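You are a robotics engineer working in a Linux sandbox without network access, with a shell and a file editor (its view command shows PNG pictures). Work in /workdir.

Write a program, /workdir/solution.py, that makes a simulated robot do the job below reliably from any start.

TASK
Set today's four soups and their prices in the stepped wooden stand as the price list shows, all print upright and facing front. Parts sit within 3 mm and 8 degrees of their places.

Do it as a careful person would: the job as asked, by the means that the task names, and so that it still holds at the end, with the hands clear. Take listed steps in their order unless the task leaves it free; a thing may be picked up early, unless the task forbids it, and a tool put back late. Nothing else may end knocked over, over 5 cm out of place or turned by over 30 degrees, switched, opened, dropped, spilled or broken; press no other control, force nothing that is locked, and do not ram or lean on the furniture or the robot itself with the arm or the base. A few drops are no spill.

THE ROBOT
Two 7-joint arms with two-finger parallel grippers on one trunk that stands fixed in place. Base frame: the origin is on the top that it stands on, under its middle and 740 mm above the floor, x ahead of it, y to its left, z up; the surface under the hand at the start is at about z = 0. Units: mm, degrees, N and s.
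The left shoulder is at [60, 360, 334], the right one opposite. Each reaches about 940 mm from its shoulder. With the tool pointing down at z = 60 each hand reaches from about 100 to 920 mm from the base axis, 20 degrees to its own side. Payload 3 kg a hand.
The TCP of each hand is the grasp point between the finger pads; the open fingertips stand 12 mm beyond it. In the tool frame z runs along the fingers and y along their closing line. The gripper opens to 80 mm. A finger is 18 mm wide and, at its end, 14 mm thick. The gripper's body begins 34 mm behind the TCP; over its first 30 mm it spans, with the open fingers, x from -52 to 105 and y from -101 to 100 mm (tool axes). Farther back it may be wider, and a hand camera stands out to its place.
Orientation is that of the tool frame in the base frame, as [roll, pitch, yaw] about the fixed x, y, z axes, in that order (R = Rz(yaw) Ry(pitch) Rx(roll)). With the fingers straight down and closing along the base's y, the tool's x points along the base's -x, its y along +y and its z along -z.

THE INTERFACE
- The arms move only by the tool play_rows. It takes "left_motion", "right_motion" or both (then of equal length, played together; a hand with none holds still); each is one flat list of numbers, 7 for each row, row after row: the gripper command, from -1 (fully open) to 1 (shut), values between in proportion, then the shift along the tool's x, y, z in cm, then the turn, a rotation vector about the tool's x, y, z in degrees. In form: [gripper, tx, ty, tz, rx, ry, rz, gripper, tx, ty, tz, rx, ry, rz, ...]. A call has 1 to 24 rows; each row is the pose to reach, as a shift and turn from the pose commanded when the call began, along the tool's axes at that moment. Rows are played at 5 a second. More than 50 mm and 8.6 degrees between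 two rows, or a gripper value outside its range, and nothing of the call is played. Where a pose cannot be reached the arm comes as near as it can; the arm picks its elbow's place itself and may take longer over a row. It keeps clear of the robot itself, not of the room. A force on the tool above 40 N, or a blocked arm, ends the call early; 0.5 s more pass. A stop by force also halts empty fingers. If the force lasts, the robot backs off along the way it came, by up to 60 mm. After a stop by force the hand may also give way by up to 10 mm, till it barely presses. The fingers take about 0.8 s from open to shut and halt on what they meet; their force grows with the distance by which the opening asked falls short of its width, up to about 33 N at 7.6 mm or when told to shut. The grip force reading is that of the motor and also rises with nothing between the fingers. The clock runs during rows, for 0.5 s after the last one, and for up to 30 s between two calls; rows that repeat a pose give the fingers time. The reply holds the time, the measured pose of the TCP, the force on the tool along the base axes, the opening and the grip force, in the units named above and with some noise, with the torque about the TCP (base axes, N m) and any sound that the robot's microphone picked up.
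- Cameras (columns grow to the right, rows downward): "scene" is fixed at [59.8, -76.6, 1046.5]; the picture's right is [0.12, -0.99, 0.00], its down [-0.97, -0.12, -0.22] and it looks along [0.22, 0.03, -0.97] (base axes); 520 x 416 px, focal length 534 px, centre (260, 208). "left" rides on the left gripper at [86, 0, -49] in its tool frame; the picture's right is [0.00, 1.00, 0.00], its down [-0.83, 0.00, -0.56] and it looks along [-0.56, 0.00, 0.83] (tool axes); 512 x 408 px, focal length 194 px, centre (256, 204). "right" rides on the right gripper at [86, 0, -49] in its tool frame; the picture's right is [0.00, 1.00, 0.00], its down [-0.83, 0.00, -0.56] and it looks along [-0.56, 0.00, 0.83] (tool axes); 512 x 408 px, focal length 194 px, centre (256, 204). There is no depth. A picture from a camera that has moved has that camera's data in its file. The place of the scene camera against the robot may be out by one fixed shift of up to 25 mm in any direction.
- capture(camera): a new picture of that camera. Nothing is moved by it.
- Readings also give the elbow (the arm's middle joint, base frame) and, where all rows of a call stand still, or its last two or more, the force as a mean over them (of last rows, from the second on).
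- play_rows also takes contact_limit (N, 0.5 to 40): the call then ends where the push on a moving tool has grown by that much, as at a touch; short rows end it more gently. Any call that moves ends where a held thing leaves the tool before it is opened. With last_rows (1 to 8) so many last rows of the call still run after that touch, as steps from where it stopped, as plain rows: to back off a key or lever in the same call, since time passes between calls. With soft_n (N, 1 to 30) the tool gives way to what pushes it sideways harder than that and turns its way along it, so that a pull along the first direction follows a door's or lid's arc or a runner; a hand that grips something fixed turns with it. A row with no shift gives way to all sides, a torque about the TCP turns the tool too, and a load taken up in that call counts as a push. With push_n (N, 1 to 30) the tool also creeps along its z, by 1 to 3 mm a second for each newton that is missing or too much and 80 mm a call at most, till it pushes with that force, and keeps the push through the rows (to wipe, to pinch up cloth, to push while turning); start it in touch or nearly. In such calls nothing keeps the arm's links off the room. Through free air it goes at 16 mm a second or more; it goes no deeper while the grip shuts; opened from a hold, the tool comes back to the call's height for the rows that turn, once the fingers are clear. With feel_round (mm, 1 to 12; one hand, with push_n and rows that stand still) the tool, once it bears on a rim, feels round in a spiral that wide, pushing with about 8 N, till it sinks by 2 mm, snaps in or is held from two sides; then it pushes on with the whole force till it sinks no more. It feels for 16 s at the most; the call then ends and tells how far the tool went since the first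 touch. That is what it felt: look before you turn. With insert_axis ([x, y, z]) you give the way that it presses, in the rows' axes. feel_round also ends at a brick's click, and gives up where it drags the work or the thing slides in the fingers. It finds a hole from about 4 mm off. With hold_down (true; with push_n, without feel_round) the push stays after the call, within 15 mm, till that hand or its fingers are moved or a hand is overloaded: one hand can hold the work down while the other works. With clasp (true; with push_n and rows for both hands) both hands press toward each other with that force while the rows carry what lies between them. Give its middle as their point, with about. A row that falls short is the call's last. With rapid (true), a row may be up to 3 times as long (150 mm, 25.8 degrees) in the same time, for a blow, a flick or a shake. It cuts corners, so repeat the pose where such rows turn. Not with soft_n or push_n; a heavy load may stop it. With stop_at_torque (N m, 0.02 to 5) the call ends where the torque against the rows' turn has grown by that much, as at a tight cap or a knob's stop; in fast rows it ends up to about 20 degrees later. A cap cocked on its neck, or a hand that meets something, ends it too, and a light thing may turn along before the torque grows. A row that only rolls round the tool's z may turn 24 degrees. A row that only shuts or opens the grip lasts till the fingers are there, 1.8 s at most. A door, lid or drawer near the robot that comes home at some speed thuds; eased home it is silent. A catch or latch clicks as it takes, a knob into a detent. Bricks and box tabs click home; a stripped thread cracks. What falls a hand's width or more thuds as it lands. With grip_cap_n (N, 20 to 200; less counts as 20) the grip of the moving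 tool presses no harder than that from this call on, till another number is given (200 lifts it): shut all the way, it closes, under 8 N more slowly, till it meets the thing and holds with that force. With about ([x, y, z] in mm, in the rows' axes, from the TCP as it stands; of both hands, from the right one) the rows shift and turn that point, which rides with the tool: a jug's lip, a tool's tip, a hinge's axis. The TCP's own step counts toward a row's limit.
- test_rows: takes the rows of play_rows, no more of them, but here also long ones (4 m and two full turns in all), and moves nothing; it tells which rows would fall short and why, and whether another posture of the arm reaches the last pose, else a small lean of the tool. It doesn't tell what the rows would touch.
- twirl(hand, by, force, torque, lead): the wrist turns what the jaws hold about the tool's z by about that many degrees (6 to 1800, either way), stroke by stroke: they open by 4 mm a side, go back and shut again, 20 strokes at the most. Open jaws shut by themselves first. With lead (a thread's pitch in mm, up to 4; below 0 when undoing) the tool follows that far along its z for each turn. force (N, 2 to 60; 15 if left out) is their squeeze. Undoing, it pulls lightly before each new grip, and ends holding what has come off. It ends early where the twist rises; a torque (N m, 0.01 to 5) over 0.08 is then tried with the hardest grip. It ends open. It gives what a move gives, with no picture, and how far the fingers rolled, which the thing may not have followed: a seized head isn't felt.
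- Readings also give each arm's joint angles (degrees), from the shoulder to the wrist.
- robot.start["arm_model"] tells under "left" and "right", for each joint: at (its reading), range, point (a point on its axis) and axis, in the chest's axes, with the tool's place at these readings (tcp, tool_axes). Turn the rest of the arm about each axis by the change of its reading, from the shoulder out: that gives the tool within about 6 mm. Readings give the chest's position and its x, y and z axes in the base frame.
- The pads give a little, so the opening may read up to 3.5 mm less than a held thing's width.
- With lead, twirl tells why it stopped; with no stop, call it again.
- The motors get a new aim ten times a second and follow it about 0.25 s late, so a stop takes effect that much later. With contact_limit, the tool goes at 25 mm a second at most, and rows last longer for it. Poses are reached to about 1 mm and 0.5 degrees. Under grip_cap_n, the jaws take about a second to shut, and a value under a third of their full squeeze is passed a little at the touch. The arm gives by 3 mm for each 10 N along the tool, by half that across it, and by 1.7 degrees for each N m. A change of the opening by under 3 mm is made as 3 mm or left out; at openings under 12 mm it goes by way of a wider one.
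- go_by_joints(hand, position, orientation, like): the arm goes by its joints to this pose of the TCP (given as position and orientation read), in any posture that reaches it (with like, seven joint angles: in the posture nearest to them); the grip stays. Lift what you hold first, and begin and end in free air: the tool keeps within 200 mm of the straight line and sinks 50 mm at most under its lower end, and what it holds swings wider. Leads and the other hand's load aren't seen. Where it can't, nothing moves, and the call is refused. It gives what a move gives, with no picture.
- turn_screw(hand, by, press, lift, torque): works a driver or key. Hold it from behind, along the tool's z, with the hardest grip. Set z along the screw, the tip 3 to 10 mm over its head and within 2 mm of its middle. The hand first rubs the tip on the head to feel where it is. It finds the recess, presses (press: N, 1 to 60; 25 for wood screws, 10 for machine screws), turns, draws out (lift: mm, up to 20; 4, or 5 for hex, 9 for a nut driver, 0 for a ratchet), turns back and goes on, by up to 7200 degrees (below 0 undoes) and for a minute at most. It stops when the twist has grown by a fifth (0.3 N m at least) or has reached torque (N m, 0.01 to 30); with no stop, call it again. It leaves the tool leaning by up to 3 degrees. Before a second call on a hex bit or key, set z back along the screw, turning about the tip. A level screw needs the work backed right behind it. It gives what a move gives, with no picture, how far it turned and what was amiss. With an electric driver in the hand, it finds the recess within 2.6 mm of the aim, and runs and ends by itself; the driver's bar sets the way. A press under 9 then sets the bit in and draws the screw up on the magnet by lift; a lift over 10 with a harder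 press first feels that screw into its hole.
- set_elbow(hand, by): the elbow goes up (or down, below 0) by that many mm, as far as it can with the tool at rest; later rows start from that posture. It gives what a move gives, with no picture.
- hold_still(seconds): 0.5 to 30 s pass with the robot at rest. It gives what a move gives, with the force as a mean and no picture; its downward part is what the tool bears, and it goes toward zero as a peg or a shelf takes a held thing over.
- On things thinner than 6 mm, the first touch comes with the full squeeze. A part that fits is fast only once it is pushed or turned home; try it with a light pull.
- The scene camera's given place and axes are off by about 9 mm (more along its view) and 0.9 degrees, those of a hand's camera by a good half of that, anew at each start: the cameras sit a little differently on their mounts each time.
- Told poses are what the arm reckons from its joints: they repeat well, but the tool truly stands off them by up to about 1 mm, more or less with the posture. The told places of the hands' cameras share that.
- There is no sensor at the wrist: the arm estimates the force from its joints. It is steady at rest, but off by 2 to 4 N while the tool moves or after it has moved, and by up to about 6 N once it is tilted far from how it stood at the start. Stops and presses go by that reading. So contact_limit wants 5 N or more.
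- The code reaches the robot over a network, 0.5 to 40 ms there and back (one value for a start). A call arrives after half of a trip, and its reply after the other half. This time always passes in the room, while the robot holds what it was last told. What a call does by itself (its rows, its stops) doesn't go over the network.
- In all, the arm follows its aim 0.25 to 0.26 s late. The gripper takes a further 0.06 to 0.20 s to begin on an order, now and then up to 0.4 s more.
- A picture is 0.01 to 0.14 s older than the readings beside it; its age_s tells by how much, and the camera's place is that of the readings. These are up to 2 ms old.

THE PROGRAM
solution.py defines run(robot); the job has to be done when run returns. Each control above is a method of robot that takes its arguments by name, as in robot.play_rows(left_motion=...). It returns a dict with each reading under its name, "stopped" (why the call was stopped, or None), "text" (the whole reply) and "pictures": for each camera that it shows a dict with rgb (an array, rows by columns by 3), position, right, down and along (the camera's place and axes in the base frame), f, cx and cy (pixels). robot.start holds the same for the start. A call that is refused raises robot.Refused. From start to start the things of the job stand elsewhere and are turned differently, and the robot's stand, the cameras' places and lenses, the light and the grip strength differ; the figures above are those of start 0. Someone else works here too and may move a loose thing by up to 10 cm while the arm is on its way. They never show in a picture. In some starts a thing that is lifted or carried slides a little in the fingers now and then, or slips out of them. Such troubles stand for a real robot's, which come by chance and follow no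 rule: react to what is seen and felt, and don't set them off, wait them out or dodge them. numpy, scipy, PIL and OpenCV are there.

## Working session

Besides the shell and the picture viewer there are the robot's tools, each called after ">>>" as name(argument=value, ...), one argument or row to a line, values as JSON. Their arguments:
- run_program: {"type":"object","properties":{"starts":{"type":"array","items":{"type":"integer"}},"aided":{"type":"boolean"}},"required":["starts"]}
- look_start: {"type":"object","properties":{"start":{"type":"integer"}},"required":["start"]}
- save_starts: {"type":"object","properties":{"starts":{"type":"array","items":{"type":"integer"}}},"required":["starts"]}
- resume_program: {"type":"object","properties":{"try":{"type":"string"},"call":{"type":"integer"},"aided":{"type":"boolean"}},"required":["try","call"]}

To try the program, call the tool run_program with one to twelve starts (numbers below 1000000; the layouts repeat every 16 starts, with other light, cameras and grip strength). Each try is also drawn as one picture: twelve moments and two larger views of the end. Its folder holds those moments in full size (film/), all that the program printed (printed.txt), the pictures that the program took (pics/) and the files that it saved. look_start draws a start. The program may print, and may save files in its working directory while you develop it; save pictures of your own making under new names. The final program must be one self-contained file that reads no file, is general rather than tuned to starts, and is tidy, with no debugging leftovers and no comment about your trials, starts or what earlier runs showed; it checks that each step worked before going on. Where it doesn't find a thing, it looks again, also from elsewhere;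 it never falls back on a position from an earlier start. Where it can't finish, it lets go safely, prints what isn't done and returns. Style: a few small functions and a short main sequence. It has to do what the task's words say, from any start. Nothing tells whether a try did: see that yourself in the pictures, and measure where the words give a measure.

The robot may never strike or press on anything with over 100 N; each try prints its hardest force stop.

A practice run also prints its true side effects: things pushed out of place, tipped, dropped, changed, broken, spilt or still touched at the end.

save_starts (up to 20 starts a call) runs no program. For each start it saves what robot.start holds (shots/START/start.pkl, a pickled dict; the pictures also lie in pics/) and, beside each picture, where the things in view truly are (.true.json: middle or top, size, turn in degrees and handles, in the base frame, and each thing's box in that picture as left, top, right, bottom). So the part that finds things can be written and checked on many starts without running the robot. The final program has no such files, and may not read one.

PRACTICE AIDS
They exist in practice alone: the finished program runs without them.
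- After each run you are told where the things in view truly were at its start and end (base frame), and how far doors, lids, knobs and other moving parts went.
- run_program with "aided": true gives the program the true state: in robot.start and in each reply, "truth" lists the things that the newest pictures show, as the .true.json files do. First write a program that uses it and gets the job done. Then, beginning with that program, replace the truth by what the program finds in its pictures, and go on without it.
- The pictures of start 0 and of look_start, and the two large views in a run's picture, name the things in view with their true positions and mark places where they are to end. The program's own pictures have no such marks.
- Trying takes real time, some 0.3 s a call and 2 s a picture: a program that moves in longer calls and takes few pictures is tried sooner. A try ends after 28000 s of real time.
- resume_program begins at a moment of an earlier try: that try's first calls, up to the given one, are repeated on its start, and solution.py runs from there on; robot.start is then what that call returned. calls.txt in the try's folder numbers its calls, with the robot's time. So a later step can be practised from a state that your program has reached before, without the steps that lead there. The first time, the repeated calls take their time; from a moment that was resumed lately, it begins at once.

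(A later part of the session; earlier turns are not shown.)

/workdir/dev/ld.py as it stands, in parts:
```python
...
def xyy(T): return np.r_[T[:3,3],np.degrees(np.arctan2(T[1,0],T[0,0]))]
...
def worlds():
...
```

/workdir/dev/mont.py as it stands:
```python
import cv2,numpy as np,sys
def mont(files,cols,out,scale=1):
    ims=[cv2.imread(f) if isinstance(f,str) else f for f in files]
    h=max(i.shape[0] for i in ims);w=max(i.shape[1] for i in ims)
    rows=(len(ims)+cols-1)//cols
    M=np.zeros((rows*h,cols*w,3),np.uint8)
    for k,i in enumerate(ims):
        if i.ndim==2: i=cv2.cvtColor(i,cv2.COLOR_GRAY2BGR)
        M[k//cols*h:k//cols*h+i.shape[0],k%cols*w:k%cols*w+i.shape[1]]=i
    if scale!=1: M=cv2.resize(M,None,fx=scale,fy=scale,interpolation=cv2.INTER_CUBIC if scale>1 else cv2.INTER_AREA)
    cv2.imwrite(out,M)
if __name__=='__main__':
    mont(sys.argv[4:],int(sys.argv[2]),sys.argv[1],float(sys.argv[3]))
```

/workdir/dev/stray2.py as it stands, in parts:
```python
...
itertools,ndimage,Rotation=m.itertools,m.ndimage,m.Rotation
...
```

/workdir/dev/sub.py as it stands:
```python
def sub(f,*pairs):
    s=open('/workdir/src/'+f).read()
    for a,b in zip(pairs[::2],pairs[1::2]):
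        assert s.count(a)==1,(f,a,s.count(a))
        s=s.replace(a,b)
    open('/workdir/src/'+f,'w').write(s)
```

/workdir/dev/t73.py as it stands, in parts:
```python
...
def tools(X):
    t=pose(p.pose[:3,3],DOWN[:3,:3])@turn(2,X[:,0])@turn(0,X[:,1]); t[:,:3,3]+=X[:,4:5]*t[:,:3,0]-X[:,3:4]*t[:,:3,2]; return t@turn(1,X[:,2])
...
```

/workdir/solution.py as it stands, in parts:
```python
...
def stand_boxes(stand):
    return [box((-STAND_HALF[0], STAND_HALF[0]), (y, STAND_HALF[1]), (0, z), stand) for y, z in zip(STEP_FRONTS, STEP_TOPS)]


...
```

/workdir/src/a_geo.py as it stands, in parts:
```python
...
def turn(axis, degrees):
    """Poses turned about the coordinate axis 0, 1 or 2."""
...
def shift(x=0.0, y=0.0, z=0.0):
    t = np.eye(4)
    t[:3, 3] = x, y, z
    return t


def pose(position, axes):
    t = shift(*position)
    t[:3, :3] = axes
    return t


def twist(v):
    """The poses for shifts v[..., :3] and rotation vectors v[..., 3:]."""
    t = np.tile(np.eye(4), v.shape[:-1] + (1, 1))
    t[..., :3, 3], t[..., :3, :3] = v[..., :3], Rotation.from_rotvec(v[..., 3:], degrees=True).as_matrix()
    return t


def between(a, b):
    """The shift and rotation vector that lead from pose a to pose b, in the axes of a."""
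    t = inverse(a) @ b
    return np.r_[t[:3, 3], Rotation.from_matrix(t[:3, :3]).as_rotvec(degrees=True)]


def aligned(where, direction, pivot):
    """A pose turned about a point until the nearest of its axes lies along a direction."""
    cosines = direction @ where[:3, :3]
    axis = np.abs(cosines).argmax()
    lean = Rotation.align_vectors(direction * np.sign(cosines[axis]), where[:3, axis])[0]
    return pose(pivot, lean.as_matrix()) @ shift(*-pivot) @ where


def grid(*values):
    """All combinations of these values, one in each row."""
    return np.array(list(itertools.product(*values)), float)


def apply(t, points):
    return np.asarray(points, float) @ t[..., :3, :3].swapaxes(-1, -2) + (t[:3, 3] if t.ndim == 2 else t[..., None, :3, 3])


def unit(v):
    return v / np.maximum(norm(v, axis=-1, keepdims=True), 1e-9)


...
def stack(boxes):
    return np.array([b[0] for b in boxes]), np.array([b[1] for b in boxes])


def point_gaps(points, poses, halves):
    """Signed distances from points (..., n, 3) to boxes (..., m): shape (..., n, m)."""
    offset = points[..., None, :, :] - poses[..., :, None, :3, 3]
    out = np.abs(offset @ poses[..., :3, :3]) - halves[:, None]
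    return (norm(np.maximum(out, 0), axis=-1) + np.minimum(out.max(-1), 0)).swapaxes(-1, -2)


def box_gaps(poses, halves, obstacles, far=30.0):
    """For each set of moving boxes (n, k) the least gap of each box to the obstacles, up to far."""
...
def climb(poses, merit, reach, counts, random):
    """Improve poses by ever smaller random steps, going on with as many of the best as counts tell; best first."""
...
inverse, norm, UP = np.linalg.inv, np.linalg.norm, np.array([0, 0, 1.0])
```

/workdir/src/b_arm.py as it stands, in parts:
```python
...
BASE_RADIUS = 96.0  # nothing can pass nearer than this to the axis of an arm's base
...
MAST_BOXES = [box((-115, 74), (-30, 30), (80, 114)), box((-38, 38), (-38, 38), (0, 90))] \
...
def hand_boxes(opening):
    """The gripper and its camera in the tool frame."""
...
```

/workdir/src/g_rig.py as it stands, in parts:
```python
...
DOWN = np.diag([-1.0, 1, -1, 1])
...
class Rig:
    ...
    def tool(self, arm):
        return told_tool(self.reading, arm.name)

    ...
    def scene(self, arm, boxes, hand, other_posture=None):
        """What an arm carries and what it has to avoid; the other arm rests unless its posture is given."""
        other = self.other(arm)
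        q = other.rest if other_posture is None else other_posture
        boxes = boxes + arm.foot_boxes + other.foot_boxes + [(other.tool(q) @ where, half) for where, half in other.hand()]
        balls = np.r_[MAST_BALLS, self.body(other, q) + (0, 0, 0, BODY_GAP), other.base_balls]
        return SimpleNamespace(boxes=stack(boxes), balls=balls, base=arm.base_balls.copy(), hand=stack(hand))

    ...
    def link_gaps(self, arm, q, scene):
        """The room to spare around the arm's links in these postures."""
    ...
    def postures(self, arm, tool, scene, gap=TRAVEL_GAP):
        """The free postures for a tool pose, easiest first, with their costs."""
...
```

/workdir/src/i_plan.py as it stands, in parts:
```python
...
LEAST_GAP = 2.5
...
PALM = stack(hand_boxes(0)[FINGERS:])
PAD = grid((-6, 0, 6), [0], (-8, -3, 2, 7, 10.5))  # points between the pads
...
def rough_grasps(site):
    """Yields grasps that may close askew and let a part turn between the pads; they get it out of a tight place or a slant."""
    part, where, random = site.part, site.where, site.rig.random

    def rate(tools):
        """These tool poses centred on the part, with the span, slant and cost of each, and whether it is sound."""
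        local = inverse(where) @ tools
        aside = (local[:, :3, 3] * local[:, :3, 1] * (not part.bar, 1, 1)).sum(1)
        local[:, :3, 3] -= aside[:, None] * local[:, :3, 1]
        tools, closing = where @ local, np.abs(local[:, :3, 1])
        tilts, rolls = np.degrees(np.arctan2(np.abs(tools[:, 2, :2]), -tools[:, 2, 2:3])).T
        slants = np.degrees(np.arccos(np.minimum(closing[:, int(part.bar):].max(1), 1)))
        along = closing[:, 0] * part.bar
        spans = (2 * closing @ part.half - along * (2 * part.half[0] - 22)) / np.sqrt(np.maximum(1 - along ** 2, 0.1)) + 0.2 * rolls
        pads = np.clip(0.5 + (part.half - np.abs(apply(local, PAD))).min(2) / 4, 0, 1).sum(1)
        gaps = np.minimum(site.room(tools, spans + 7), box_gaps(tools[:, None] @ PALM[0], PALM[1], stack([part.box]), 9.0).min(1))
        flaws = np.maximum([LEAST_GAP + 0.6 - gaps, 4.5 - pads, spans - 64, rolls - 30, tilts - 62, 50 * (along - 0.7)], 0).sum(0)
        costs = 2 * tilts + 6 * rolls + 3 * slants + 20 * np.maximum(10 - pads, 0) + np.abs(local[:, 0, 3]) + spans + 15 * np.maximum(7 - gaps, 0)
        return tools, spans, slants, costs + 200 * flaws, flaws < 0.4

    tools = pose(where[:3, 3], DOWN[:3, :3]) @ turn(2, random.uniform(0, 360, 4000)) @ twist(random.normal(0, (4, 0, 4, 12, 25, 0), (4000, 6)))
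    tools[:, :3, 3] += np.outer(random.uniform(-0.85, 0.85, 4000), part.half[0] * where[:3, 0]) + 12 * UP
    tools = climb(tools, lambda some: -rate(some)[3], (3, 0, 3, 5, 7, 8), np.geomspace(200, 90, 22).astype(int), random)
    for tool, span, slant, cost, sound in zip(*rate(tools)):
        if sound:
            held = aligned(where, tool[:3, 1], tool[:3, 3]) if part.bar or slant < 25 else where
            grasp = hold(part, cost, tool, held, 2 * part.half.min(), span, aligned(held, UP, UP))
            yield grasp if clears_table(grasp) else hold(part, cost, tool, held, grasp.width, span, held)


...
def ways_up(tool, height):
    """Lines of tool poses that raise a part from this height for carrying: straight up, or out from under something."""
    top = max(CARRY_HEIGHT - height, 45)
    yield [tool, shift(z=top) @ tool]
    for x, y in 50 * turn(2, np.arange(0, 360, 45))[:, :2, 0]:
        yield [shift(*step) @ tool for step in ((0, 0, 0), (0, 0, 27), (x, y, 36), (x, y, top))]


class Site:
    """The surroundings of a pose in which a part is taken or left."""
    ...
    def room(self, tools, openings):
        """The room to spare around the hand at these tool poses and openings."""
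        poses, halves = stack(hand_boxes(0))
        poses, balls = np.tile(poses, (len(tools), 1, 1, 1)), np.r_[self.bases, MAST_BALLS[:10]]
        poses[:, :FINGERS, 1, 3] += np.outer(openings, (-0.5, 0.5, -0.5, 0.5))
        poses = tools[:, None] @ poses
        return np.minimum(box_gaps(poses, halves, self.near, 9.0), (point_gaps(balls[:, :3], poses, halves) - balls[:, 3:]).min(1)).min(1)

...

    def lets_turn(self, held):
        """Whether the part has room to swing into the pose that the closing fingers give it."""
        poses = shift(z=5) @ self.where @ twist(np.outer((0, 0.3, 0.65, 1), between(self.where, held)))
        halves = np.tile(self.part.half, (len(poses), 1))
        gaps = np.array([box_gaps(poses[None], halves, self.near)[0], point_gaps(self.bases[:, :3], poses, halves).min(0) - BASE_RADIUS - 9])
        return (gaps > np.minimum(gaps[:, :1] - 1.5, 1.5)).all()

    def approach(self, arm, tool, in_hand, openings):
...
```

```bash
cd /workdir; cat src/j_handle.py src/k_job.py
```

```text
# ------------------------------------------------------------------ handling

@contextlib.contextmanager
def visit(rig, arm, approach):
    """Hover over a site, and be above it again afterwards; an approach that goes wrong is not tried again."""
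    planned = approach.way[0]
    try:
        rig.travel(arm, approach.posture)
        try:
            yield
        finally:
            for tool in approach.way[1:]:
                if tool[2, 3] > rig.tool(arm)[2, 3] + 3:
                    rig.slide(arm, tool, 15)
    except (NoWay, Misfit):
        rig.world.failures.append((arm, planned))
        raise


def lower(rig, arm, tools, short=0.0):
    """Go down along these poses until a touch, which may come up to short before the last one."""
    for tool in tools:
        if not rig.can_slide(arm, tool):
            raise NoWay(f"the {arm.name} arm cannot go down here")
        if rig.slide(arm, tool, 12, contact_limit=TOUCH) and rig.tool(arm)[2, 3] > tools[-1][2, 3] + short + 1.5:
            raise Misfit("the hand met something on its way down")


def let_go(rig, arm, opening):
    arm.load = None
    rig.grip(arm, opening)


def take(rig, move):
    """Grip a part where a last picture shows it, and lift it."""
    world, arm, grasp, part = rig.world, move.arm, move.grasp, move.grasp.part
    rig.grip(arm, move.pick.opening)
    with visit(rig, arm, move.pick):
        seen = copy.copy(part)
        if part in world.parts and not part.stray:
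            share = seen.settle([rig.picture(arm)], world.screens(part))
            note("take", share, between(part.pose, seen.pose)[[0, 1, 5]], rig.joints(arm).round())
            if share < 0.45 or not coincide(part.pose, seen.pose):
                raise Misfit("a part is no longer where it was")
        way = move.pick.way = [seen.pose @ inverse(part.pose) @ tool for tool in move.pick.way]
        lower(rig, arm, way[-2::-1])
        miss = between(rig.tool(arm), way[0])
        rig.grip(arm, 0)
        note("gripped", arm.opening, grasp.width, grasp.span, miss)
        part.handled, world.views = True, []
        if not grasp.width - 4 < arm.opening < grasp.span + 6 or rig.slide(arm, shift(z=15) @ way[0], contact_limit=2.5 * TOUCH):
            rig.grip(arm, move.pick.opening)
            raise Misfit("the fingers did not get a part free")
        grasp.in_hand = twist(miss * (1, 0, 1, 0, 1, 0)) @ grasp.in_hand
        arm.load, part.stray = grasp, False
        part.sharp *= part.upright
        world.forget(part)


def set_down(rig, arm, put):
    """Leave the held part on the table, and see how it stands."""
    world, part = rig.world, arm.load.part
    with visit(rig, arm, put):
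        lower(rig, arm, put.way[-2:0:-1] + [shift(z=-8) @ put.way[0]], 24)
        note("set", between(put.way[0], rig.tool(arm))[:3])
        let_go(rig, arm, put.opening)
    part.pose = resting(shift(*put.where[:2, 3]), part.half, pose((0, 0, 0), aligned(put.where, UP, UP)[:3, :3]))
    world.parts.append(part)
    world.views = []
    above = shift(*part.pose[:2, 3], 2 * part.pose[2, 3] + 2)
    rig.look(rectangles(above, (part.half[0] + 15,) * 2)[None], gain([0], 1.1), arms=[arm])
    there = part.is_there(world.views, world.screens(part))
    part.refit(world.views, world.screens(part))
    note("stands", there, between(put.where, part.pose))
    if not there:
        raise Trouble("a part did not stay where it was set down")
    read_parts(rig, [part])


def look_at_stand(rig, arm):
    """Take a picture from where the hand is, and correct the stand's place by it."""
    world, view = rig.world, rig.picture(arm)
    stand, share = fit(world.stand, [3, 3, 0, 0, 0, 1], [view], stand_model(world.contents()), [3, 2])
    note("aim", share, between(world.stand, stand)[[0, 1, 5]])
    if share > 0.6:
        world.stand = stand
    return view


def sits_askew(world, view, place):
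    """Whether a picture clearly shows a part raised or tilted in its pocket."""
    part = world.placed[place]
    guesses = [world.pocket(place) @ shift(z=4.5 * abs(tilt)) @ turn(1, tilt * (4 if part.bar else 20)) for tilt in (0, 1, -1)]
    fits = [fit(guess, [2, 1, 3, 1, 4, 1], [view], part.model(world.screens(part)), [3, 2, 2]) for guess in guesses]
    seen, share = max(fits, key=lambda found: found[1] + 0.15 * (found is fits[0]))
    note("seated", *[np.r_[f[1] * 100, between(world.pocket(place), f[0])[[0, 2, 4]]] for f in fits])
    miss = np.abs(between(world.pocket(place), seen))
    return share > 0.6 and (miss[4] > 2.2 if part.bar else miss[2] > 5 and miss[4] > 12)


def insert(rig, arm, put, place):
    """Seat the held part in its pocket, by feel if it meets the rim, and see that it sits there."""
    world, grasp = rig.world, arm.load

    def seat(height=0.0):
        return shift(z=height) @ world.pocket(place) @ inverse(grasp.in_hand)

    def height():
        return rig.tool(arm)[2, 3] - seat()[2, 3]

    with visit(rig, arm, put):
        look_at_stand(rig, arm)
        put.way = [seat() @ inverse(put.way[0]) @ tool for tool in put.way]
        lower(rig, arm, put.way[-2:0:-1] + [seat(POCKET_DEPTH + 5)])
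        look_at_stand(rig, arm)
        lower(rig, arm, [seat(POCKET_DEPTH + 3), seat(-5)], POCKET_DEPTH + 9)
        note("insert", between(world.pocket(place), rig.tool(arm) @ grasp.in_hand), rig.reading[arm.name + "_wrist_force"])
        if height() > 2.5:
            rig.push_down(arm, np.zeros((4, 3)), feel_round=4)
            note("felt", between(world.pocket(place), rig.tool(arm) @ grasp.in_hand), str(rig.reading["stopped"])[:80])
        if grasp.part.bar:
            rig.push_down(arm, np.outer((0, 1.3, 2.5, 2.5, 1.3, 0, -1.3, -2.5, -2.5, -1.3, 0, 0), world.stand[:3, 0]))
            note("wiggled", between(world.pocket(place), rig.tool(arm) @ grasp.in_hand), str(rig.reading["stopped"])[:80])
        if height() > 4:
            raise NoWay("a part did not go into its pocket")
        let_go(rig, arm, put.opening)
        world.placed[place] = grasp.part
    if sits_askew(world, look_at_stand(rig, arm), place):
        world.forget(grasp.part)
        raise Trouble("a part does not sit in its pocket")
    world.failures = []


def free_hands(rig):
    """Set down whatever a hand still holds."""
    for arm in rig.arms:
        for spot, yaw in itertools.product(free_spots(rig, arm.load.part) if arm.load else (), range(0, 360, 60)):
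            if grasp := arm.load:
                if put := Site(rig, grasp.part, resting(spot @ turn(2, yaw), grasp.part.half, grasp.attitude)).put(arm, grasp):
                    with contextlib.suppress(NoWay):
                        set_down(rig, arm, put)
        if arm.load:
            raise Trouble("there is no room to set a part down")


# ------------------------------------------------------------------ the job

READABLE = 0.55  # pixels a millimetre
NEAR = 150.0  # parts farther apart are not in each other's way
PATIENCE = 14  # rounds without progress


def agreement(wanted, part):
    """Above 0 where a part is seen to stand upright and to bear this print."""
    if wanted is None or not (part.upright and part.sharp[BOTTOM] and part.sharp[FRONT] > READABLE):
        return -0.01
    return likeness(wanted, part.print) - (0.8 if part.bar else 0.976)


def match(world):
    """The loose part for each empty pocket: one whose print agrees, else one not read well yet, else none."""
    places = [place for place in world.wanted if place not in world.placed]
    scores = np.c_[np.full((len(places), len(world.parts)), -9.0), np.full((len(places),) * 2, -1.0)]
    for (row, place), (column, part) in itertools.product(enumerate(places), enumerate(world.parts)):
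        if part.bar == (place[1] == 0):
            score = agreement(world.wanted[place], part)
            scores[row, column] = score + 2 if score > 0 else score if part.sharp[FRONT] < 0.7 else -9
    return {places[row]: world.parts[column] for row, column in zip(*linear_sum_assignment(scores, maximize=True))
            if column < len(world.parts)}


def will_be_hemmed_in(rig, part):
    """Whether no hand could get at a part with all pockets filled; it says so only a few times."""
    if part.warnings:
        full = copy.copy(rig)
        full.world = copy.copy(rig.world)
        full.world.parts = []
        full.world.placed = {place: Part(BLOCK if place[1] else BAR, None) for place in rig.world.wanted}
        part.warnings = 0 if first(Site(full, part, part.pose).moves(Site.pick, grasps(part, part.pose))) else part.warnings - 1
    return part.warnings > 0


def relay(rig, part, end=None, avoid=()):
    """Set a part down in the open, away from the poses to avoid; tells whether that was possible.

    If it is bound for a pose, it is left nearer to upright, and where it can be read and taken on.
    """
    site = Site(rig, part, part.pose)
    onward = [] if end is None else first(Site(rig, part, end).moves(Site.put, grasps(part, end)), 4)
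    spots = [spot for spot in free_spots(rig, part) if all(norm(spot[:2, 3] - where[:2, 3]) > NEAR + part.half[0] for where in avoid)]

    def suits(target):
        if end is None or turns_needed(part, target.where):
            return True
        front = rectangles(target.where @ part.faces[FRONT], part.half[::2])[None]
        return (not onward or any(target.put(move.arm, move.grasp) for move in onward)) and (
            part.sharp[FRONT] > 0.7 or any(value > 0.6 for arm in rig.arms for value, _ in rig.viewpoints(arm, front, gain([0], 1))))

    kinds = [ways_to_right(part), grasps(part, part.pose)] * (not part.stray) + [rough_grasps(site)]
    if move := first(filter(None, (plan_relay(site, holds, spots, suits) for holds in kinds))):
        note("relay", move.arm.name, part.pose[:3, 3], part.pose[2, :3], move.put.where[:3, 3], move.cost, move.put.cost)
        take(rig, move)
        set_down(rig, move.arm, move.put)
    return bool(move)


def make_room(rig, where, lowest=0):
    """Move a part away from a pose that no hand gets to: a loose one that is needed, or one from this step up."""
    world = rig.world
    for place, part in world.placed.items():
        part.pose = world.pocket(place)
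    parts = [part for part in match(world).values() if not (part.stray or part.pose is where)] \
        + [part for place, part in world.placed.items() if place[0] >= lowest]
    gaps = {part: point_gaps((where[:3, 3] + 60 * UP)[None], *stack([part.box]))[0, 0] for part in parts}
    note("room", where[:3, 3], sorted(gaps.values())[:4])
    if not any(relay(rig, part, avoid=[where]) for part in sorted(gaps, key=gaps.get)[:8] if gaps[part] < NEAR):
        raise Trouble("no hand can get at a part or a pocket")


def clear_strays(rig):
    """Bring a fallen part onto the open table; tells whether there was one."""
    strays = sorted((part for part in rig.world.parts if part.stray), key=lambda part: -part.pose[2, 3])
    while strays and not any(relay(rig, part) for part in strays):
        make_room(rig, strays[0].pose)
    return bool(strays)


def deliver(rig, part, place):
    """Put a part into its pocket, if it is read and one grasp does it."""
    if move := agreement(rig.world.wanted[place], part) > 0 and plan_move(rig, part, rig.world.pocket(place)):
        note("==", place, move.arm.name, part.pose[:2, 3], move.cost, likeness(rig.world.wanted[place], part.print))
        take(rig, move)
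        insert(rig, move.arm, move.put, place)
    return bool(move)


def fill_next(rig):
    """Make a move towards filling the stand, from its lowest step up and from the mast outwards; tells if there was one."""
    world, matches = rig.world, match(rig.world)
    gap = min((place[0] for place in set(world.wanted) - set(world.placed) - set(matches) if world.setbacks < 4), default=9)
    posts = np.array([(0, 0)] + [arm.shoulder[:2] for arm in rig.arms])
    place = min(matches, key=lambda place: (place[0], norm(world.pocket(place)[:2, 3] - posts, axis=1).min()), default=None)
    if place is None or place[0] > gap:
        return False
    part, end = matches[place], world.pocket(place)
    if any(other is not part and will_be_hemmed_in(rig, other) and relay(rig, other, world.pocket(its)) for its, other in matches.items()):
        return True
    while not first(Site(rig, part, end).moves(Site.put, grasps(part, end))):
        make_room(rig, end, place[0] + 1)
    while not (deliver(rig, part, place) or relay(rig, part, end)):
        make_room(rig, part.pose)
    return True


def displaced_spares(world):
    """Yields the loose parts that the robot has moved or knocked, each with the pose that it came from."""
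    for part in world.parts:
        kin = [other for other in world.originals if other.bar == part.bar and other not in world.placed.values()]
        original = max(kin, default=part, key=lambda other: (other is part) + agreement(other.print, part)
                       - norm(other.home[:3, 3] - part.pose[:3, 3]) / 1e5)
        distance, angle = norm(between(original.home, part.pose).reshape(2, 3), axis=1)
        if not part.upright or (distance > 25 or angle > 18) and (original.handled or part.handled or distance < 30):
            yield part, original.home


def put_back_next(rig):
    """Make a move towards putting a spare part back; tells whether there was one."""
    for part, home in displaced_spares(rig.world):
        if move := part.upright and part.sharp[BACK] and part.sharp[BOTTOM] and plan_move(rig, part, home):
            note("back", part.pose[:3, 3], home[:3, 3])
            take(rig, move)
            set_down(rig, move.arm, move.put)
        elif not relay(rig, part, home):
            raise Trouble("no hand can get at a spare part")
        return True


def look_around(rig):
    """Find out afresh where everything is."""
    world = rig.world
    world.headroom = 35 * world.lacks(bar=True)
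    if world.setbacks > 1 and len(match(world)) < len(world.wanted) - len(world.placed):
        for part in set(world.parts) - set(match(world).values()):
            part.sharp[:] = 0
    get_bearings(rig)
    if world.placed:
        inspect_stand(rig)
    survey(rig)
    find_strays(rig)
    world.headroom = 0
    world.clutter = [box(*np.transpose(tile), (0, PROP_HEIGHT)) for tile in tiles(world.unexplained(rig.arms), 50)]
    if not any(part.handled for part in world.originals):
        world.originals, world.props = list(world.parts), world.clutter
        for part in world.parts:
            part.home = part.pose


def work(rig):
    """Look around, then move parts as long as all goes well; tells whether the job was found done."""
    world = rig.world
    world.settled = False
    free_hands(rig)
    look_around(rig)
    for moves in range(40):
        full = len(world.placed) == len(world.wanted)
        try:
            if not (clear_strays(rig) or (put_back_next(rig) if full else fill_next(rig))):
                return full and not moves
        except NoWay:
            free_hands(rig)


def run(robot):
    rig, most = Rig(robot, World()), 0
    rig.raise_hands()
    while rig.world.setbacks < PATIENCE:
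        try:
            if work(rig):
                break
        except Trouble as trouble:
            print("Looking again:", trouble)
        rig.world.setbacks = 0 if len(rig.world.placed) > most else rig.world.setbacks + 1
        most = max(most, len(rig.world.placed))
    else:
        empty = [f"step {step + 1} pocket {column + 1}" for step, column in rig.world.wanted if (step, column) not in rig.world.placed]
        print("Not done:", ", ".join(empty) or ("putting the spare parts back" if rig.world.wanted else "reading the price list"))
    with contextlib.suppress(Trouble):
        free_hands(rig)
    for arm in rig.arms:
        with contextlib.suppress(Trouble):
            rig.rest(arm)
```

```bash
cd /workdir; cat dev/t37.py; cat dev/t74.py; cat dev/ld.py | head -80
```

```text
# offline sequencing with ideal handling
from ld import *
rig,get=worlds()
ops=[]
def take(rig,mv):
    mv.arm.load=mv.grasp; rig.world.forget(mv.grasp.part); ops.append('%s%d'%(mv.arm.name[0],mv.cost))
def set_down(rig,arm,put):
    p=arm.load.part; arm.load=None; ops[-1]+='>R%s%s'%(p.pose[:2,3].round().astype(int),put.where[:2,3].round().astype(int)); p.pose=put.where; rig.world.parts.append(p); p.handled=True; p.sharp[:]=1
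def insert(rig,arm,put,place):
    rig.world.placed[place]=arm.load.part; arm.load=None; ops[-1]+='>%d%d'%place
def read_parts(rig,parts):
    for p in parts: p.sharp[:]=1
m.take,m.set_down,m.insert,m.read_parts=take,set_down,insert,read_parts; m.note=lambda *a:a[0]=="room" and ops.append("room%s"%a[1].round()); m.likeness=lambda a,b:1
for s in map(int,sys.argv[1:]):
    w=get(s); w.parts=[p for p in w.parts if p.pose[0,3]<640]; rnd=np.random.default_rng(s); t0=time.time(); ops.clear()
    w.clutter=[(shift(*c[0][:2,3],26),np.r_[c[1][:2],26]) for c in w.clutter if c[0][0,3]>540]
    need=[p for p in w.parts if not (abs(xyy(p.pose)[3]+90)<6 and min(norm(p.pose[:2,3]-x) for x in((291,-320),(346,-430),(291,-220),(346,-330),(346,-380),(291,-270)))<5) and not (p.bar and abs(p.pose[0,3]-335)<3)]
    rnd.shuffle(need); M={}
    for place in sorted(w.wanted):
        c=[p for p in need if p.bar==(place[1]==0)]
        if c: need.remove(c[0]); M[place]=c[0]
    m.match=lambda w:{k:v for k,v in M.items() if k not in w.placed}
    import signal; signal.signal(signal.SIGALRM,lambda *a:((_ for _ in ()).throw(Trouble("timeout")))); signal.alarm(200)
    try:
        while m.fill_next(rig): pass
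    except Trouble as e: ops.append('FAIL '+str(e))
    print(s,'%.0fs'%(time.time()-t0),len(w.placed),' '.join(ops),flush=True)
from ld import *
import collections
rig,get=worlds()
def why(site,arm,g):
    tool=g.tool; o=round(g.span+7); gap=site.room(tool[None],[o])[0]
    if gap<=LEAST_GAP: return 'gap'
    if not site.lets_turn(tool@g.in_hand): return 'turn'
    empty=rig.scene(arm,site.obstacles,hand_boxes(o)); P,c=rig.postures(arm,tool,empty,8)
    if not len(P):
        q=arm.postures(tool); return 'nopost' if not len(q) else 'slack' if arm.slack(q).min(1).max()<3 else 'links'
    h=rig.hand_gaps(arm,tool[None],empty)[0]
    if h<=LEAST_GAP: return 'hand'
    if site.pick(arm,g): return 'ok'
    load=[(g.in_hand,site.part.half)]; alone, high = rig.scene(arm, site.obstacles, load), rig.airspace(arm, hand_boxes(o) + load); R=[]
    for way in ways_up(tool, underside(tool @ g.in_hand, site.part.half)):
        tools = np.concatenate([np.linspace(a, b, 8) for a, b in zip(way, way[1:])]); tools = np.r_[[shift(z=13) @ tool], tools[tools[:, 2, 3] > tool[2, 3] + 13]]
        gaps=rig.hand_gaps(arm, tools, alone); path=arm.follow(P[0],*way[1:])
        R.append('0high' if rig.hand_gaps(arm, tools[-1:], high)[0] <= TRAVEL_GAP else '1handway' if rig.hand_gaps(arm, tools, empty).min() <= LEAST_GAP else '2load' if gaps.min()<=np.clip(gaps[0] - 1.5, -3.5, LEAST_GAP) else '3follow' if path is None else '4linkway' if rig.link_gaps(arm, path, empty).min() <= 8 else '5linkhigh')
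    return max(R)
if __name__=='__main__':
  ims=[]
  for s,xy in ((7,(187,304)),(8,(53,209)),(11,(107,233)),(13,(143,260))):
    w=get(s); w.clutter=[]; p=min(w.parts,key=lambda p:norm(p.pose[:2,3]-xy)); S=Site(rig,p,p.pose); print(s,p.bar,xyy(p.pose),xyy(w.stand))
    for G in (list(grasps(p,p.pose)),list(rough_grasps(S))):
        print('  ',len(G),[dict(collections.Counter(why(S,a,g) for g in G)) for a in rig.arms])
    ims.append(draw_world(w,bg=np.float32(~covered(stand_boxes(w.stand)+MAST_BOXES+rig.arms[0].foot_boxes+rig.arms[1].foot_boxes,0)&(norm(CELLS-(60,360),axis=2)>96)))[170:430,140:440])
  mont(ims,4,'/workdir/pics/t71.png')
import sys,glob,pickle,time; sys.path.insert(0,'/workdir/dev')
import numpy as np,cv2
from mont import mont
np.set_printoptions(suppress=True,precision=2,linewidth=170)
def load_src():
    import types
    m=types.ModuleType('m'); 
    for f in sorted(glob.glob('/workdir/src/*.py')): exec(compile(open(f).read(),f,'exec'),m.__dict__)
    return m
m=load_src(); globals().update({k:v for k,v in m.__dict__.items() if not k.startswith('__')})
def data(path):
    d=pickle.load(open(path,'rb')); arms={h:Arm(h,d['start']) for h in('left','right')}; V=[]
    for s in d['log']:
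        if s['name']!='scene':
            b=np.r_[MAST_BALLS,arms['left'].foot_balls,arms['right'].foot_balls]
            v=View(s,arms[s['name']],s['tool'],b); v.tag=s['tag']; v.raw=s['rgb']; V.append(v)
    return d,arms,V
def tpose(t): return shift(*t['centre'])@turn(2,t['yaw'])
def xyy(T): return np.r_[T[:3,3],np.degrees(np.arctan2(T[1,0],T[0,0]))]
def rectv(v,T,w,h,s,img=None):
    a,b=np.meshgrid((np.arange(int(w*s))+.5)/s-w/2,h/2-(np.arange(int(h*s))+.5)/s)
    p=v.project(apply(T,np.stack([a,b,0*a],-1))).astype(np.float32)
    return cv2.remap(v.raw[...,::-1].copy() if img is None else img,p[...,0],p[...,1],cv2.INTER_CUBIC)
def cached(s):
    d,arms,V=data(f'/workdir/runs/006_start{s}/log.pkl'); T,me=pickle.load(open('/workdir/dev/cal.pkl','rb'))[s]
    for h in arms: arms[h].mount_error=me[h]
    return d,arms,V,T
def survey_log(path):
    d=pickle.load(open(path+'/log.pkl','rb'))
    class R: start=d['start']
    w=World(); rig=Rig(R,w); A={a.name:a for a in rig.arms}
    for h in A: A[h].mount_error=d['mounts'][h]
    for s in d['shots']:
        A[s['name']].opening=s['opening']
        v=View(s,A[s['name']],s['tool'],np.concatenate([MAST_BALLS]+[rig.body(a,q) for a,q in zip(rig.arms,s['q'])])); v.raw=s['rgb']; w.views.append(v)
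    for a in rig.arms: a.opening=80.
    w.stand,w.board,w.edges,w.clutter,w.wanted=[d[k] for k in('stand','board','edges','clutter','wanted')]
    for bar,P,sh,pr in d['parts']:
        p=Part(BAR if bar else BLOCK,P); p.sharp,p.print=sh,pr; w.parts.append(p)
    return d,rig,w
def draw_world(w,truth=(),bg=None):
    if bg is None: bg=bare_chart(w.views,(3,13))
    im=cv2.cvtColor(np.uint8(60+195*bg.T[::-1,::-1]).copy(),cv2.COLOR_GRAY2BGR)
    px=lambda p:np.int32(np.c_[799-(p[:,1]+800)/2,449-(p[:,0]+100)/2])
    def dr(b,c):
        pts=apply(b[0],b[1]*np.array(list(m.itertools.product((-1,1),repeat=3)))); cv2.polylines(im,[cv2.convexHull(px(pts))],True,c,1)
    for b in w.clutter: dr(b,(255,120,0))
    for p in w.parts:
        dr(p.box,(0,160,0)); a=px(apply(p.pose,[(0,0,0),(0,-30,0)])); cv2.line(im,tuple(map(int,a[0])),tuple(map(int,a[1])),(0,0,255))
        cv2.putText(im,'%.1f'%p.sharp[0],tuple(map(int,a[0]+(8,-6))),0,.35,(200,0,200))
    return im
def worlds():
    start,W=pickle.load(open('/workdir/dev/worlds.pkl','rb'))
    class R: pass
    R.start=start; rig=Rig(R,World()); 
    def get(s):
        d=W[s]; w=World(); rig.world=w
        w.stand,w.board,w.edges,w.clutter,w.wanted=[d[k] for k in('stand','board','edges','clutter','wanted')]
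        for bar,P,sh,pr,l in d['parts']:
            p=Part(BAR if bar else BLOCK,P); p.sharp,p.print,p.name=sh.copy(),pr,l; w.parts.append(p)
        return w
    return rig,get
def exec_log(path):
    d=pickle.load(open(path+'/log.pkl','rb'))
    class R: start=d['start']
    w=World(); rig=Rig(R,w); A={a.name:a for a in rig.arms}
    for h in A: A[h].mount_error=d['mounts'][h]
    w.stand,w.board,w.edges,w.clutter,w.wanted=[d[k] for k in('stand','board','edges','clutter','wanted')]
    def view(i):
        s=d['shots'][i]; a=A[s['name']]; a.opening=s['opening']
        if a.red_gain is None and i!=(j:=[k for k,x in enumerate(d['shots']) if x['name']==s['name']][0]): view(j); a.opening=s['opening']
        L=s['load']; a.load=L and m.SimpleNamespace(part=Part(BAR if L[0] else BLOCK,s['tool']@L[1]),in_hand=L[1],across=L[2] if len(L)>2 else 1,width=L[3] if len(L)>2 else 16)
        v=View(s,a,s['tool'],np.concatenate([MAST_BALLS]+[rig.body(a,q) for a,q in zip(rig.arms,s['q'])])); v.raw=s['rgb']; v.s=s; v.held=a.load; a.load=None
        return v
    return d,rig,w,view
def overlay(v,sets,crop=(156,60,356,360),z=3,gain=1.6):
    x0,y0,x1,y1=crop
    im=cv2.resize(np.uint8(np.clip(255*(v.raw[y0:y1,x0:x1,::-1]/255.)**(1/gain),0,255)),None,fx=z,fy=z,interpolation=cv2.INTER_CUBIC)
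    for pts,c in sets:
        for p in v.project(pts):
```

```bash
cd /workdir/dev; cat > t75.py <<'E'
from ld import *
rig,get=worlds()
ims=[]
for s,xy in ((7,(187,304)),(8,(53,209)),(11,(107,233)),(13,(143,260))):
    w=get(s); p=min(w.parts,key=lambda p:norm(p.pose[:2,3]-xy)); print(s,p.bar,xyy(p.pose),xyy(w.stand), 'to stand',box_gaps(p.pose[None,None],p.half[None],stack(stand_boxes(w.stand)),200.), 'to axis',point_gaps(np.array([[60,360,18.]]),*stack([p.box])))
    im=np.full((500,450,3),255,np.uint8); px=lambda q:np.int32(np.c_[480-q[:,1],430-q[:,0]])
    def dr(b,c): cv2.polylines(im,[cv2.convexHull(px(apply(b[0],b[1]*grid(*[(-1,1)]*3))))],True,c,1)
    for b in stand_boxes(w.stand): dr(b,(0,100,200))
    for b in MAST_BOXES+rig.arms[1].foot_boxes: dr(b,(100,100,100))
    for q in w.parts: dr(q.box,(0,0,255) if q is p else (0,150,0))
    cv2.circle(im,tuple(map(int,px(np.array([[60,360]]))[0])),96,(0,0,0)); ims.append(im)
cv2.imwrite('/workdir/pics/t75.png',np.hstack(ims))
E
python t75.py
```

```text
7 True [186.97 303.94  18.    80.53] [331.21 108.76  -0.    88.81] to stand [[45.69]] to axis [[126.46]]
8 True [  52.89  209.22   18.   -146.3 ] [366.22  29.48  -0.   -93.04] to stand [[167.56]] to axis [[116.67]]
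11 True [106.57 233.42  18.    20.04] [307.88   2.94   0.     5.01] to stand [[141.78]] to axis [[126.88]]
13 False [ 143.23  260.36   18.   -157.56] [291.84 179.28  -0.    93.63] to stand [[29.24]] to axis [[118.94]]
```

View /workdir/pics/t75.png

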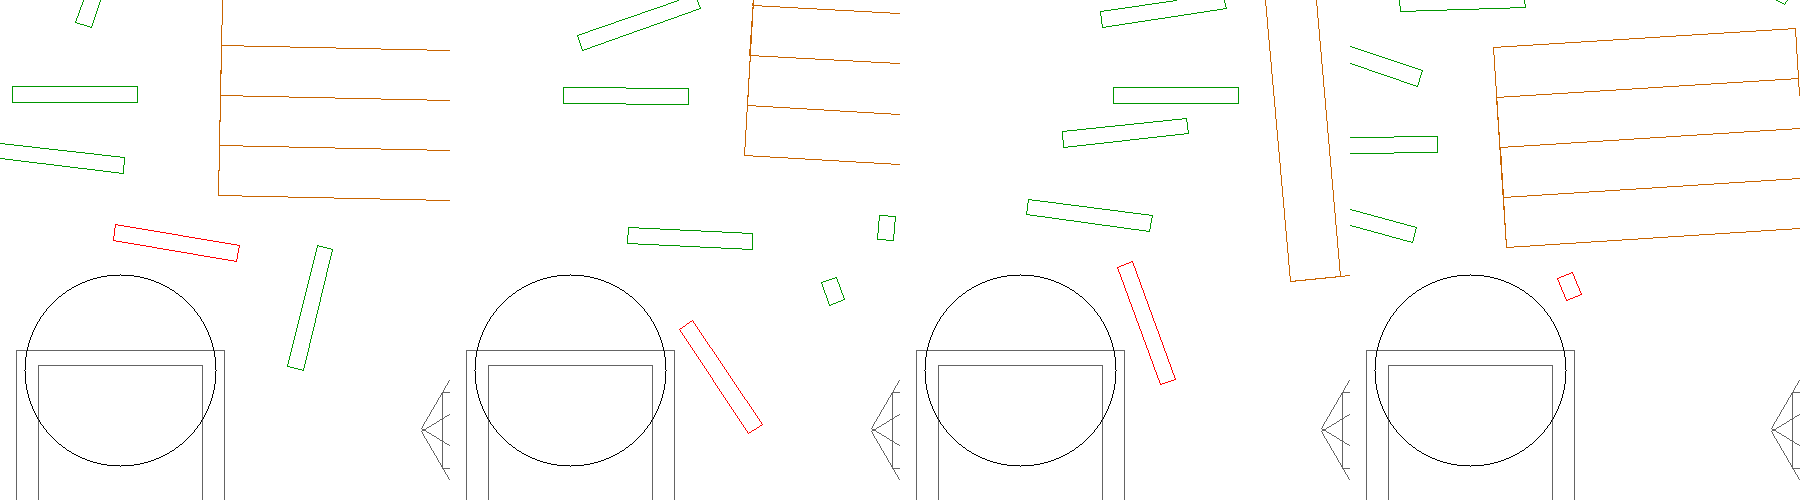

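```bash
cd /workdir; cat > dev/e80.py <<'E'
from sub import sub
sub('/workdir/src/a_geo.py','''    """A pose turned about a point until the nearest of its axes lies along a direction."""
    cosines = direction @ where[:3, :3]
    axis = np.abs(cosines).argmax()
    lean = Rotation.align_vectors(direction * np.sign(cosines[axis]), where[:3, axis])[0]
    return pose(pivot, lean.as_matrix()) @ shift(*-pivot) @ where
''','''    """A pose turned about a point until the nearest of its axes lies along a direction; there may be many of both."""
    axes = np.r_[where[:3, :3].T, -where[:3, :3].T]
    normal = np.cross(axes[(direction @ axes.T).argmax(-1)], direction)
    lean = unit(normal) * np.degrees(np.arcsin(norm(normal, axis=-1, keepdims=True)))
    return twist(np.concatenate([pivot, lean], -1)) @ twist(np.concatenate([-pivot, 0 * lean], -1)) @ where
''')
sub('/workdir/src/i_plan.py','''    def lets_turn(self, held):
        """Whether the part has room to swing into the pose that the closing fingers give it."""
        poses = shift(z=5) @ self.where @ twist(np.outer((0, 0.3, 0.65, 1), between(self.where, held)))
        halves = np.tile(self.part.half, (len(poses), 1))
        gaps = np.array([box_gaps(poses[None], halves, self.near)[0], point_gaps(self.bases[:, :3], poses, halves).min(0) - BASE_RADIUS - 9])
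        return (gaps > np.minimum(gaps[:, :1] - 1.5, 1.5)).all()
''','''    def leeway(self, poses):
        """The room to spare around the part, if the closing fingers swing it into these poses."""
        poses, half = shift(z=5) @ np.r_[[self.where], poses][:, None], self.part.half[None]
        gaps = np.array([box_gaps(poses, half, self.near, 9.0)[:, 0], point_gaps(self.bases[:, :3], poses, half).min((1, 2)) - BASE_RADIUS - 9])
        return (gaps[:, 1:] - np.minimum(gaps[:, :1] - 1.5, 1.5)).min(0)

    def lets_turn(self, held):
        return self.leeway(self.where @ twist(np.outer((0.3, 0.65, 1), between(self.where, held)))).min() > 0
''','''        flaws = np.maximum([LEAST_GAP + 0.6 - gaps, 4.5 - pads, spans - 64, rolls - 30, tilts - 62, 50 * (along - 0.7)], 0).sum(0)
''','''        held = np.where((part.bar | (slants < 25))[:, None, None], aligned(where, tools[:, :3, 1], tools[:, :3, 3]), where)
        flaws = np.maximum([LEAST_GAP + 0.6 - gaps, 0.5 - site.leeway(held), 4.5 - pads, spans - 64, rolls - 30, tilts - 62,
                            50 * (along - 0.7)], 0).sum(0)
''','''        return tools, spans, slants, costs''','''        return tools, held, spans, costs''','''    for tool, span, slant, cost, sound in zip(*rate(tools)):
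        if sound:
            held = aligned(where, tool[:3, 1], tool[:3, 3]) if part.bar or slant < 25 else where
''','''    for tool, held, span, cost, sound in zip(*rate(tools)):
        if sound:
''','with the span, slant and cost of each','with the part\'s pose, the span and the cost in each')
E
cd dev; python e80.py; time python t74.py
```

```text
7 True [186.97 303.94  18.    80.53] [331.21 108.76  -0.    88.81]
   206 [{'gap': 206}, {'gap': 206}]
   20 [{'turn': 20}, {'turn': 20}]
8 True [  52.89  209.22   18.   -146.3 ] [366.22  29.48  -0.   -93.04]
   206 [{'gap': 191, 'links': 11, '0high': 4}, {'gap': 191, 'slack': 4, 'nopost': 4, '0high': 7}]
   90 [{'0high': 17, 'links': 9, 'turn': 64}, {'slack': 18, 'nopost': 4, 'turn': 64, '0high': 4}]
11 True [106.57 233.42  18.    20.04] [307.88   2.94   0.     5.01]
   206 [{'gap': 206}, {'gap': 206}]
   90 [{'turn': 90}, {'turn': 90}]
13 False [ 143.23  260.36   18.   -157.56] [291.84 179.28  -0.    93.63]
   88 [{'gap': 88}, {'gap': 88}]
   0 [{}, {}]Traceback (most recent call last):
  File "/workdir/dev/e80.py", line 2, in <module>
    sub('/workdir/src/a_geo.py','''    """A pose turned about a point until the nearest of its axes lies along a direction."""
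    ~~~^^^^^^^^^^^^^^^^^^^^^^^^^^^^^^^^^^^^^^^^^^^^^^^^^^^^^^^^^^^^^^^^^^^^^^^^^^^^^^^^^^^^^^^^^^^^^^^^^^^^^^^^^^^^^^^^^^^^^^^
        cosines = direction @ where[:3, :3]
        ^^^^^^^^^^^^^^^^^^^^^^^^^^^^^^^^^^^
    ...<7 lines>...
        return twist(np.concatenate([pivot, lean], -1)) @ twist(np.concatenate([-pivot, 0 * lean], -1)) @ where
        ^^^^^^^^^^^^^^^^^^^^^^^^^^^^^^^^^^^^^^^^^^^^^^^^^^^^^^^^^^^^^^^^^^^^^^^^^^^^^^^^^^^^^^^^^^^^^^^^^^^^^^^
    ''')
    ^^^^
  File "/workdir/dev/sub.py", line 2, in sub
    s=open('/workdir/src/'+f).read()
      ~~~~^^^^^^^^^^^^^^^^^^^
FileNotFoundError: [Errno 2] No such file or directory: '/workdir/src//workdir/src/a_geo.py'

real	0m8.662s
user	0m8.260s
sys	0m0.518s
```

```bash
cd /workdir/dev; cat sub.py; sed -i 's#/workdir/src/##' e80.py; python e80.py; time python t74.py
```

```text
def sub(f,*pairs):
    s=open('/workdir/src/'+f).read()
    for a,b in zip(pairs[::2],pairs[1::2]):
        assert s.count(a)==1,(f,a,s.count(a))
        s=s.replace(a,b)
    open('/workdir/src/'+f,'w').write(s)
7 True [186.97 303.94  18.    80.53] [331.21 108.76  -0.    88.81]
   206 [{'gap': 206}, {'gap': 206}]
   2 [{'0high': 2}, {'nopost': 2}]
8 True [  52.89  209.22   18.   -146.3 ] [366.22  29.48  -0.   -93.04]
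   206 [{'gap': 191, 'links': 11, '0high': 4}, {'gap': 191, 'slack': 4, 'nopost': 4, '0high': 7}]
   90 [{'0high': 35, 'links': 55}, {'nopost': 16, 'slack': 42, '0high': 25, 'links': 2, '3follow': 4, 'ok': 1}]
11 True [106.57 233.42  18.    20.04] [307.88   2.94   0.     5.01]
   206 [{'gap': 206}, {'gap': 206}]
   51 [{'ok': 15, '3follow': 2, 'links': 18, '4linkway': 12, '5linkhigh': 2, 'nopost': 1, '0high': 1}, {'nopost': 32, 'slack': 14, '3follow': 1, 'links': 3, 'ok': 1}]
13 False [ 143.23  260.36   18.   -157.56] [291.84 179.28  -0.    93.63]
   88 [{'gap': 88}, {'gap': 88}]
   0 [{}, {}]
real	0m13.722s
user	0m13.318s
sys	0m0.512s
```

```bash
cd /workdir/dev; python - <<'E'
from sub import sub
sub('i_plan.py','''    for x, y in 50 * turn(2, np.arange(0, 360, 45))[:, :2, 0]:
''','''    for x, y in np.concatenate([length * turn(2, np.arange(0, 360, 45))[:, :2, 0] for length in (50, 110)]):
''')
E
cat > t76.py <<'E'
from ld import *
import collections
from t74 import why,rig,get
w=get(13); w.clutter=[]; p=min(w.parts,key=lambda p:norm(p.pose[:2,3]-(143,260))); S=Site(rig,p,p.pose); part=p; where=p.pose; random=np.random.default_rng(1)
def rate(tools):
    local = inverse(where) @ tools
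    aside = (local[:, :3, 3] * local[:, :3, 1] * (not part.bar, 1, 1)).sum(1)
    local[:, :3, 3] -= aside[:, None] * local[:, :3, 1]
    tools, closing = where @ local, np.abs(local[:, :3, 1])
    tilts, rolls = np.degrees(np.arctan2(np.abs(tools[:, 2, :2]), -tools[:, 2, 2:3])).T
    spans = 2 * closing @ part.half 
    pads = np.clip(0.5 + (part.half - np.abs(apply(local, PAD))).min(2) / 4, 0, 1).sum(1)
    gaps = np.minimum(S.room(tools, spans + 5), box_gaps(tools[:, None] @ PALM[0], PALM[1], stack([part.box]), 9.0).min(1))
    return tools,spans,tilts,rolls,pads,gaps
def merit(t):
    tools,spans,tilts,rolls,pads,gaps=rate(t)
    return np.minimum(gaps,8)-3*np.maximum(PM-pads,0)-np.maximum(rolls-45,0)-np.maximum(tilts-65,0)
for PM in (4.5,2.5):
  tools = pose(where[:3, 3], DOWN[:3, :3]) @ turn(2, random.uniform(0, 360, 20000)) @ twist(random.normal(0, (4, 0, 4, 20, 25, 0), (20000, 6))); tools[:,2,3]+=14
  tools = climb(tools, merit, (3, 0, 3, 5, 7, 8), np.geomspace(300, 150, 40).astype(int), random)
  R=rate(tools); print(PM)
  for i in list(range(0,150,12)):
    t=R[0][i]; out=[]
    for a in rig.arms:
        q=a.postures(t); sc=rig.scene(a,S.obstacles,hand_boxes(round(R[1][i]+5)))
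        out.append((len(q),round(float(rig.link_gaps(a,q,sc).max())) if len(q) else None))
    print(t[:3,3].round(),'z',t[:3,2].round(2),'x',t[:3,0].round(2),np.array([r[i] for r in R[1:]]).round(1),out)
E
python t76.py; python t74.py
```

```text
4.5
[132. 251.  41.] z [ 0.26  0.62 -0.74] x [ 0.48 -0.75 -0.46] [40.1 31.6 33.5  4.5  5.1] [(21, -11), (5, 55)]
[133. 252.  40.] z [ 0.26  0.63 -0.74] x [ 0.49 -0.74 -0.46] [40.1 32.  34.1  5.   4.2] [(17, -19), (6, 57)]
[136. 248.  36.] z [ 0.3   0.54 -0.79] x [ 0.48 -0.8  -0.36] [39.7 24.7 32.3  4.5  3.7] [(36, 20), (1, 44)]
[135. 251.  36.] z [ 0.28  0.55 -0.78] x [ 0.48 -0.79 -0.38] [39.6 26.  32.1  6.1  2.5] [(34, 22), (1, 45)]
[139. 247.  33.] z [ 0.33  0.49 -0.81] x [ 0.48 -0.82 -0.3 ] [39.5 20.5 31.9  4.7  1.7] [(43, 13), (0, None)]
[136. 252.  34.] z [ 0.3   0.56 -0.77] x [ 0.47 -0.79 -0.39] [40.1 26.6 32.8  7.4  1.2] [(34, 13), (2, 47)]
[138. 250.  32.] z [ 0.32  0.5  -0.81] x [ 0.49 -0.81 -0.31] [39.4 21.3 31.9  6.3  0.7] [(42, 22), (0, None)]
[134. 257.  36.] z [ 0.24  0.6  -0.77] x [ 0.5  -0.75 -0.43] [39.1 29.1 32.   6.9  0.1] [(27, 10), (3, 51)]
[134. 259.  36.] z [ 0.24  0.61 -0.75] x [ 0.5  -0.74 -0.45] [39.4 30.7 32.7  6.7 -0.6] [(23, 0), (4, 55)]
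[135. 249.  36.] z [ 0.09  0.61 -0.79] x [-0.94  0.31  0.13] [44.4  9.3 37.4  4.5 -1.2] [(14, 12), (5, 47)]
[134. 259.  33.] z [ 0.25  0.61 -0.75] x [ 0.51 -0.75 -0.43] [39.7 29.8 33.5  7.9 -1.7] [(24, 1), (3, 53)]
[143. 248.  28.] z [ 0.35  0.39 -0.85] x [ 0.5  -0.85 -0.18] [39.1 11.9 30.   4.7 -2.2] [(33, 20), (0, None)]
[132. 255.  32.] z [-0.01  0.59 -0.8 ] x [-0.94  0.26  0.21] [43.6 14.6 34.6  6.2 -2.8] [(22, 37), (3, 37)]
2.5
[134. 245.  40.] z [ 0.3   0.56 -0.77] x [ 0.45 -0.79 -0.4 ] [40.2 27.7 32.7  2.6  7. ] [(32, 10), (3, 46)]
[131. 252.  43.] z [ 0.25  0.64 -0.72] x [ 0.48 -0.73 -0.48] [40.3 33.6 34.3  2.7  6.2] [(12, -25), (6, 57)]
[134. 249.  40.] z [ 0.28  0.57 -0.77] x [ 0.47 -0.78 -0.41] [39.9 28.3 32.3  3.4  5.3] [(30, 9), (2, 46)]
[130. 256.  42.] z [ 0.23  0.67 -0.71] x [ 0.48 -0.71 -0.51] [40.1 35.8 34.3  2.8  4.3] [(0, None), (6, 58)]
[132. 249.  40.] z [ 0.35  0.62 -0.7 ] x [ 0.32 -0.78 -0.53] [41.7 37.  34.   3.3  3.5] [(23, -37), (5, 44)]
[138. 246.  35.] z [ 0.32  0.49 -0.81] x [ 0.47 -0.82 -0.32] [39.6 21.4 31.6  3.5  3.1] [(43, 19), (0, None)]
[139. 244.  36.] z [ 0.3   0.43 -0.85] x [ 0.44 -0.85 -0.28] [38.5 18.2 28.   2.4  2.7] [(40, 5), (0, None)]
[140. 245.  33.] z [ 0.32  0.44 -0.84] x [ 0.47 -0.84 -0.27] [38.8 17.6 29.8  3.   1.7] [(44, 8), (0, None)]
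[135. 254.  35.] z [ 0.27  0.57 -0.77] x [ 0.5  -0.77 -0.4 ] [39.6 27.2 32.8  8.3  1.1] [(31, 16), (3, 48)]
[134. 257.  36.] z [ 0.25  0.62 -0.75] x [ 0.51 -0.74 -0.44] [39.7 30.7 33.8  7.1  0.4] [(21, -7), (4, 57)]
[133. 258.  36.] z [ 0.25  0.63 -0.73] x [ 0.51 -0.73 -0.46] [40.  31.8 34.5  6.1 -0.1] [(18, -13), (5, 59)]
[141. 245.  38.] z [ 0.17  0.59 -0.79] x [-0.94  0.34  0.04] [44.4  3.2 38.   2.6 -0.8] [(15, 6), (5, 52)]
[138. 253.  31.] z [ 0.3   0.52 -0.8 ] x [ 0.5  -0.8  -0.33] [39.3 22.6 32.1  9.2 -1.1] [(40, 25), (0, None)]
7 True [186.97 303.94  18.    80.53] [331.21 108.76  -0.    88.81]
   206 [{'gap': 206}, {'gap': 206}]
   2 [{'2load': 2}, {'nopost': 2}]
8 True [  52.89  209.22   18.   -146.3 ] [366.22  29.48  -0.   -93.04]
   206 [{'gap': 191, 'links': 11, '3follow': 4}, {'gap': 191, 'slack': 4, 'nopost': 4, 'ok': 1, '3follow': 6}]
   90 [{'3follow': 33, 'links': 55, '4linkway': 2}, {'nopost': 16, 'slack': 42, '3follow': 27, 'links': 2, 'ok': 3}]
11 True [106.57 233.42  18.    20.04] [307.88   2.94   0.     5.01]
   206 [{'gap': 206}, {'gap': 206}]
   51 [{'ok': 15, '3follow': 2, 'links': 18, '4linkway': 12, '5linkhigh': 2, 'nopost': 1, '0high': 1}, {'nopost': 32, 'slack': 14, '3follow': 1, 'links': 3, 'ok': 1}]
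13 False [ 143.23  260.36   18.   -157.56] [291.84 179.28  -0.    93.63]
   88 [{'gap': 88}, {'gap': 88}]
   0 [{}, {}]
```

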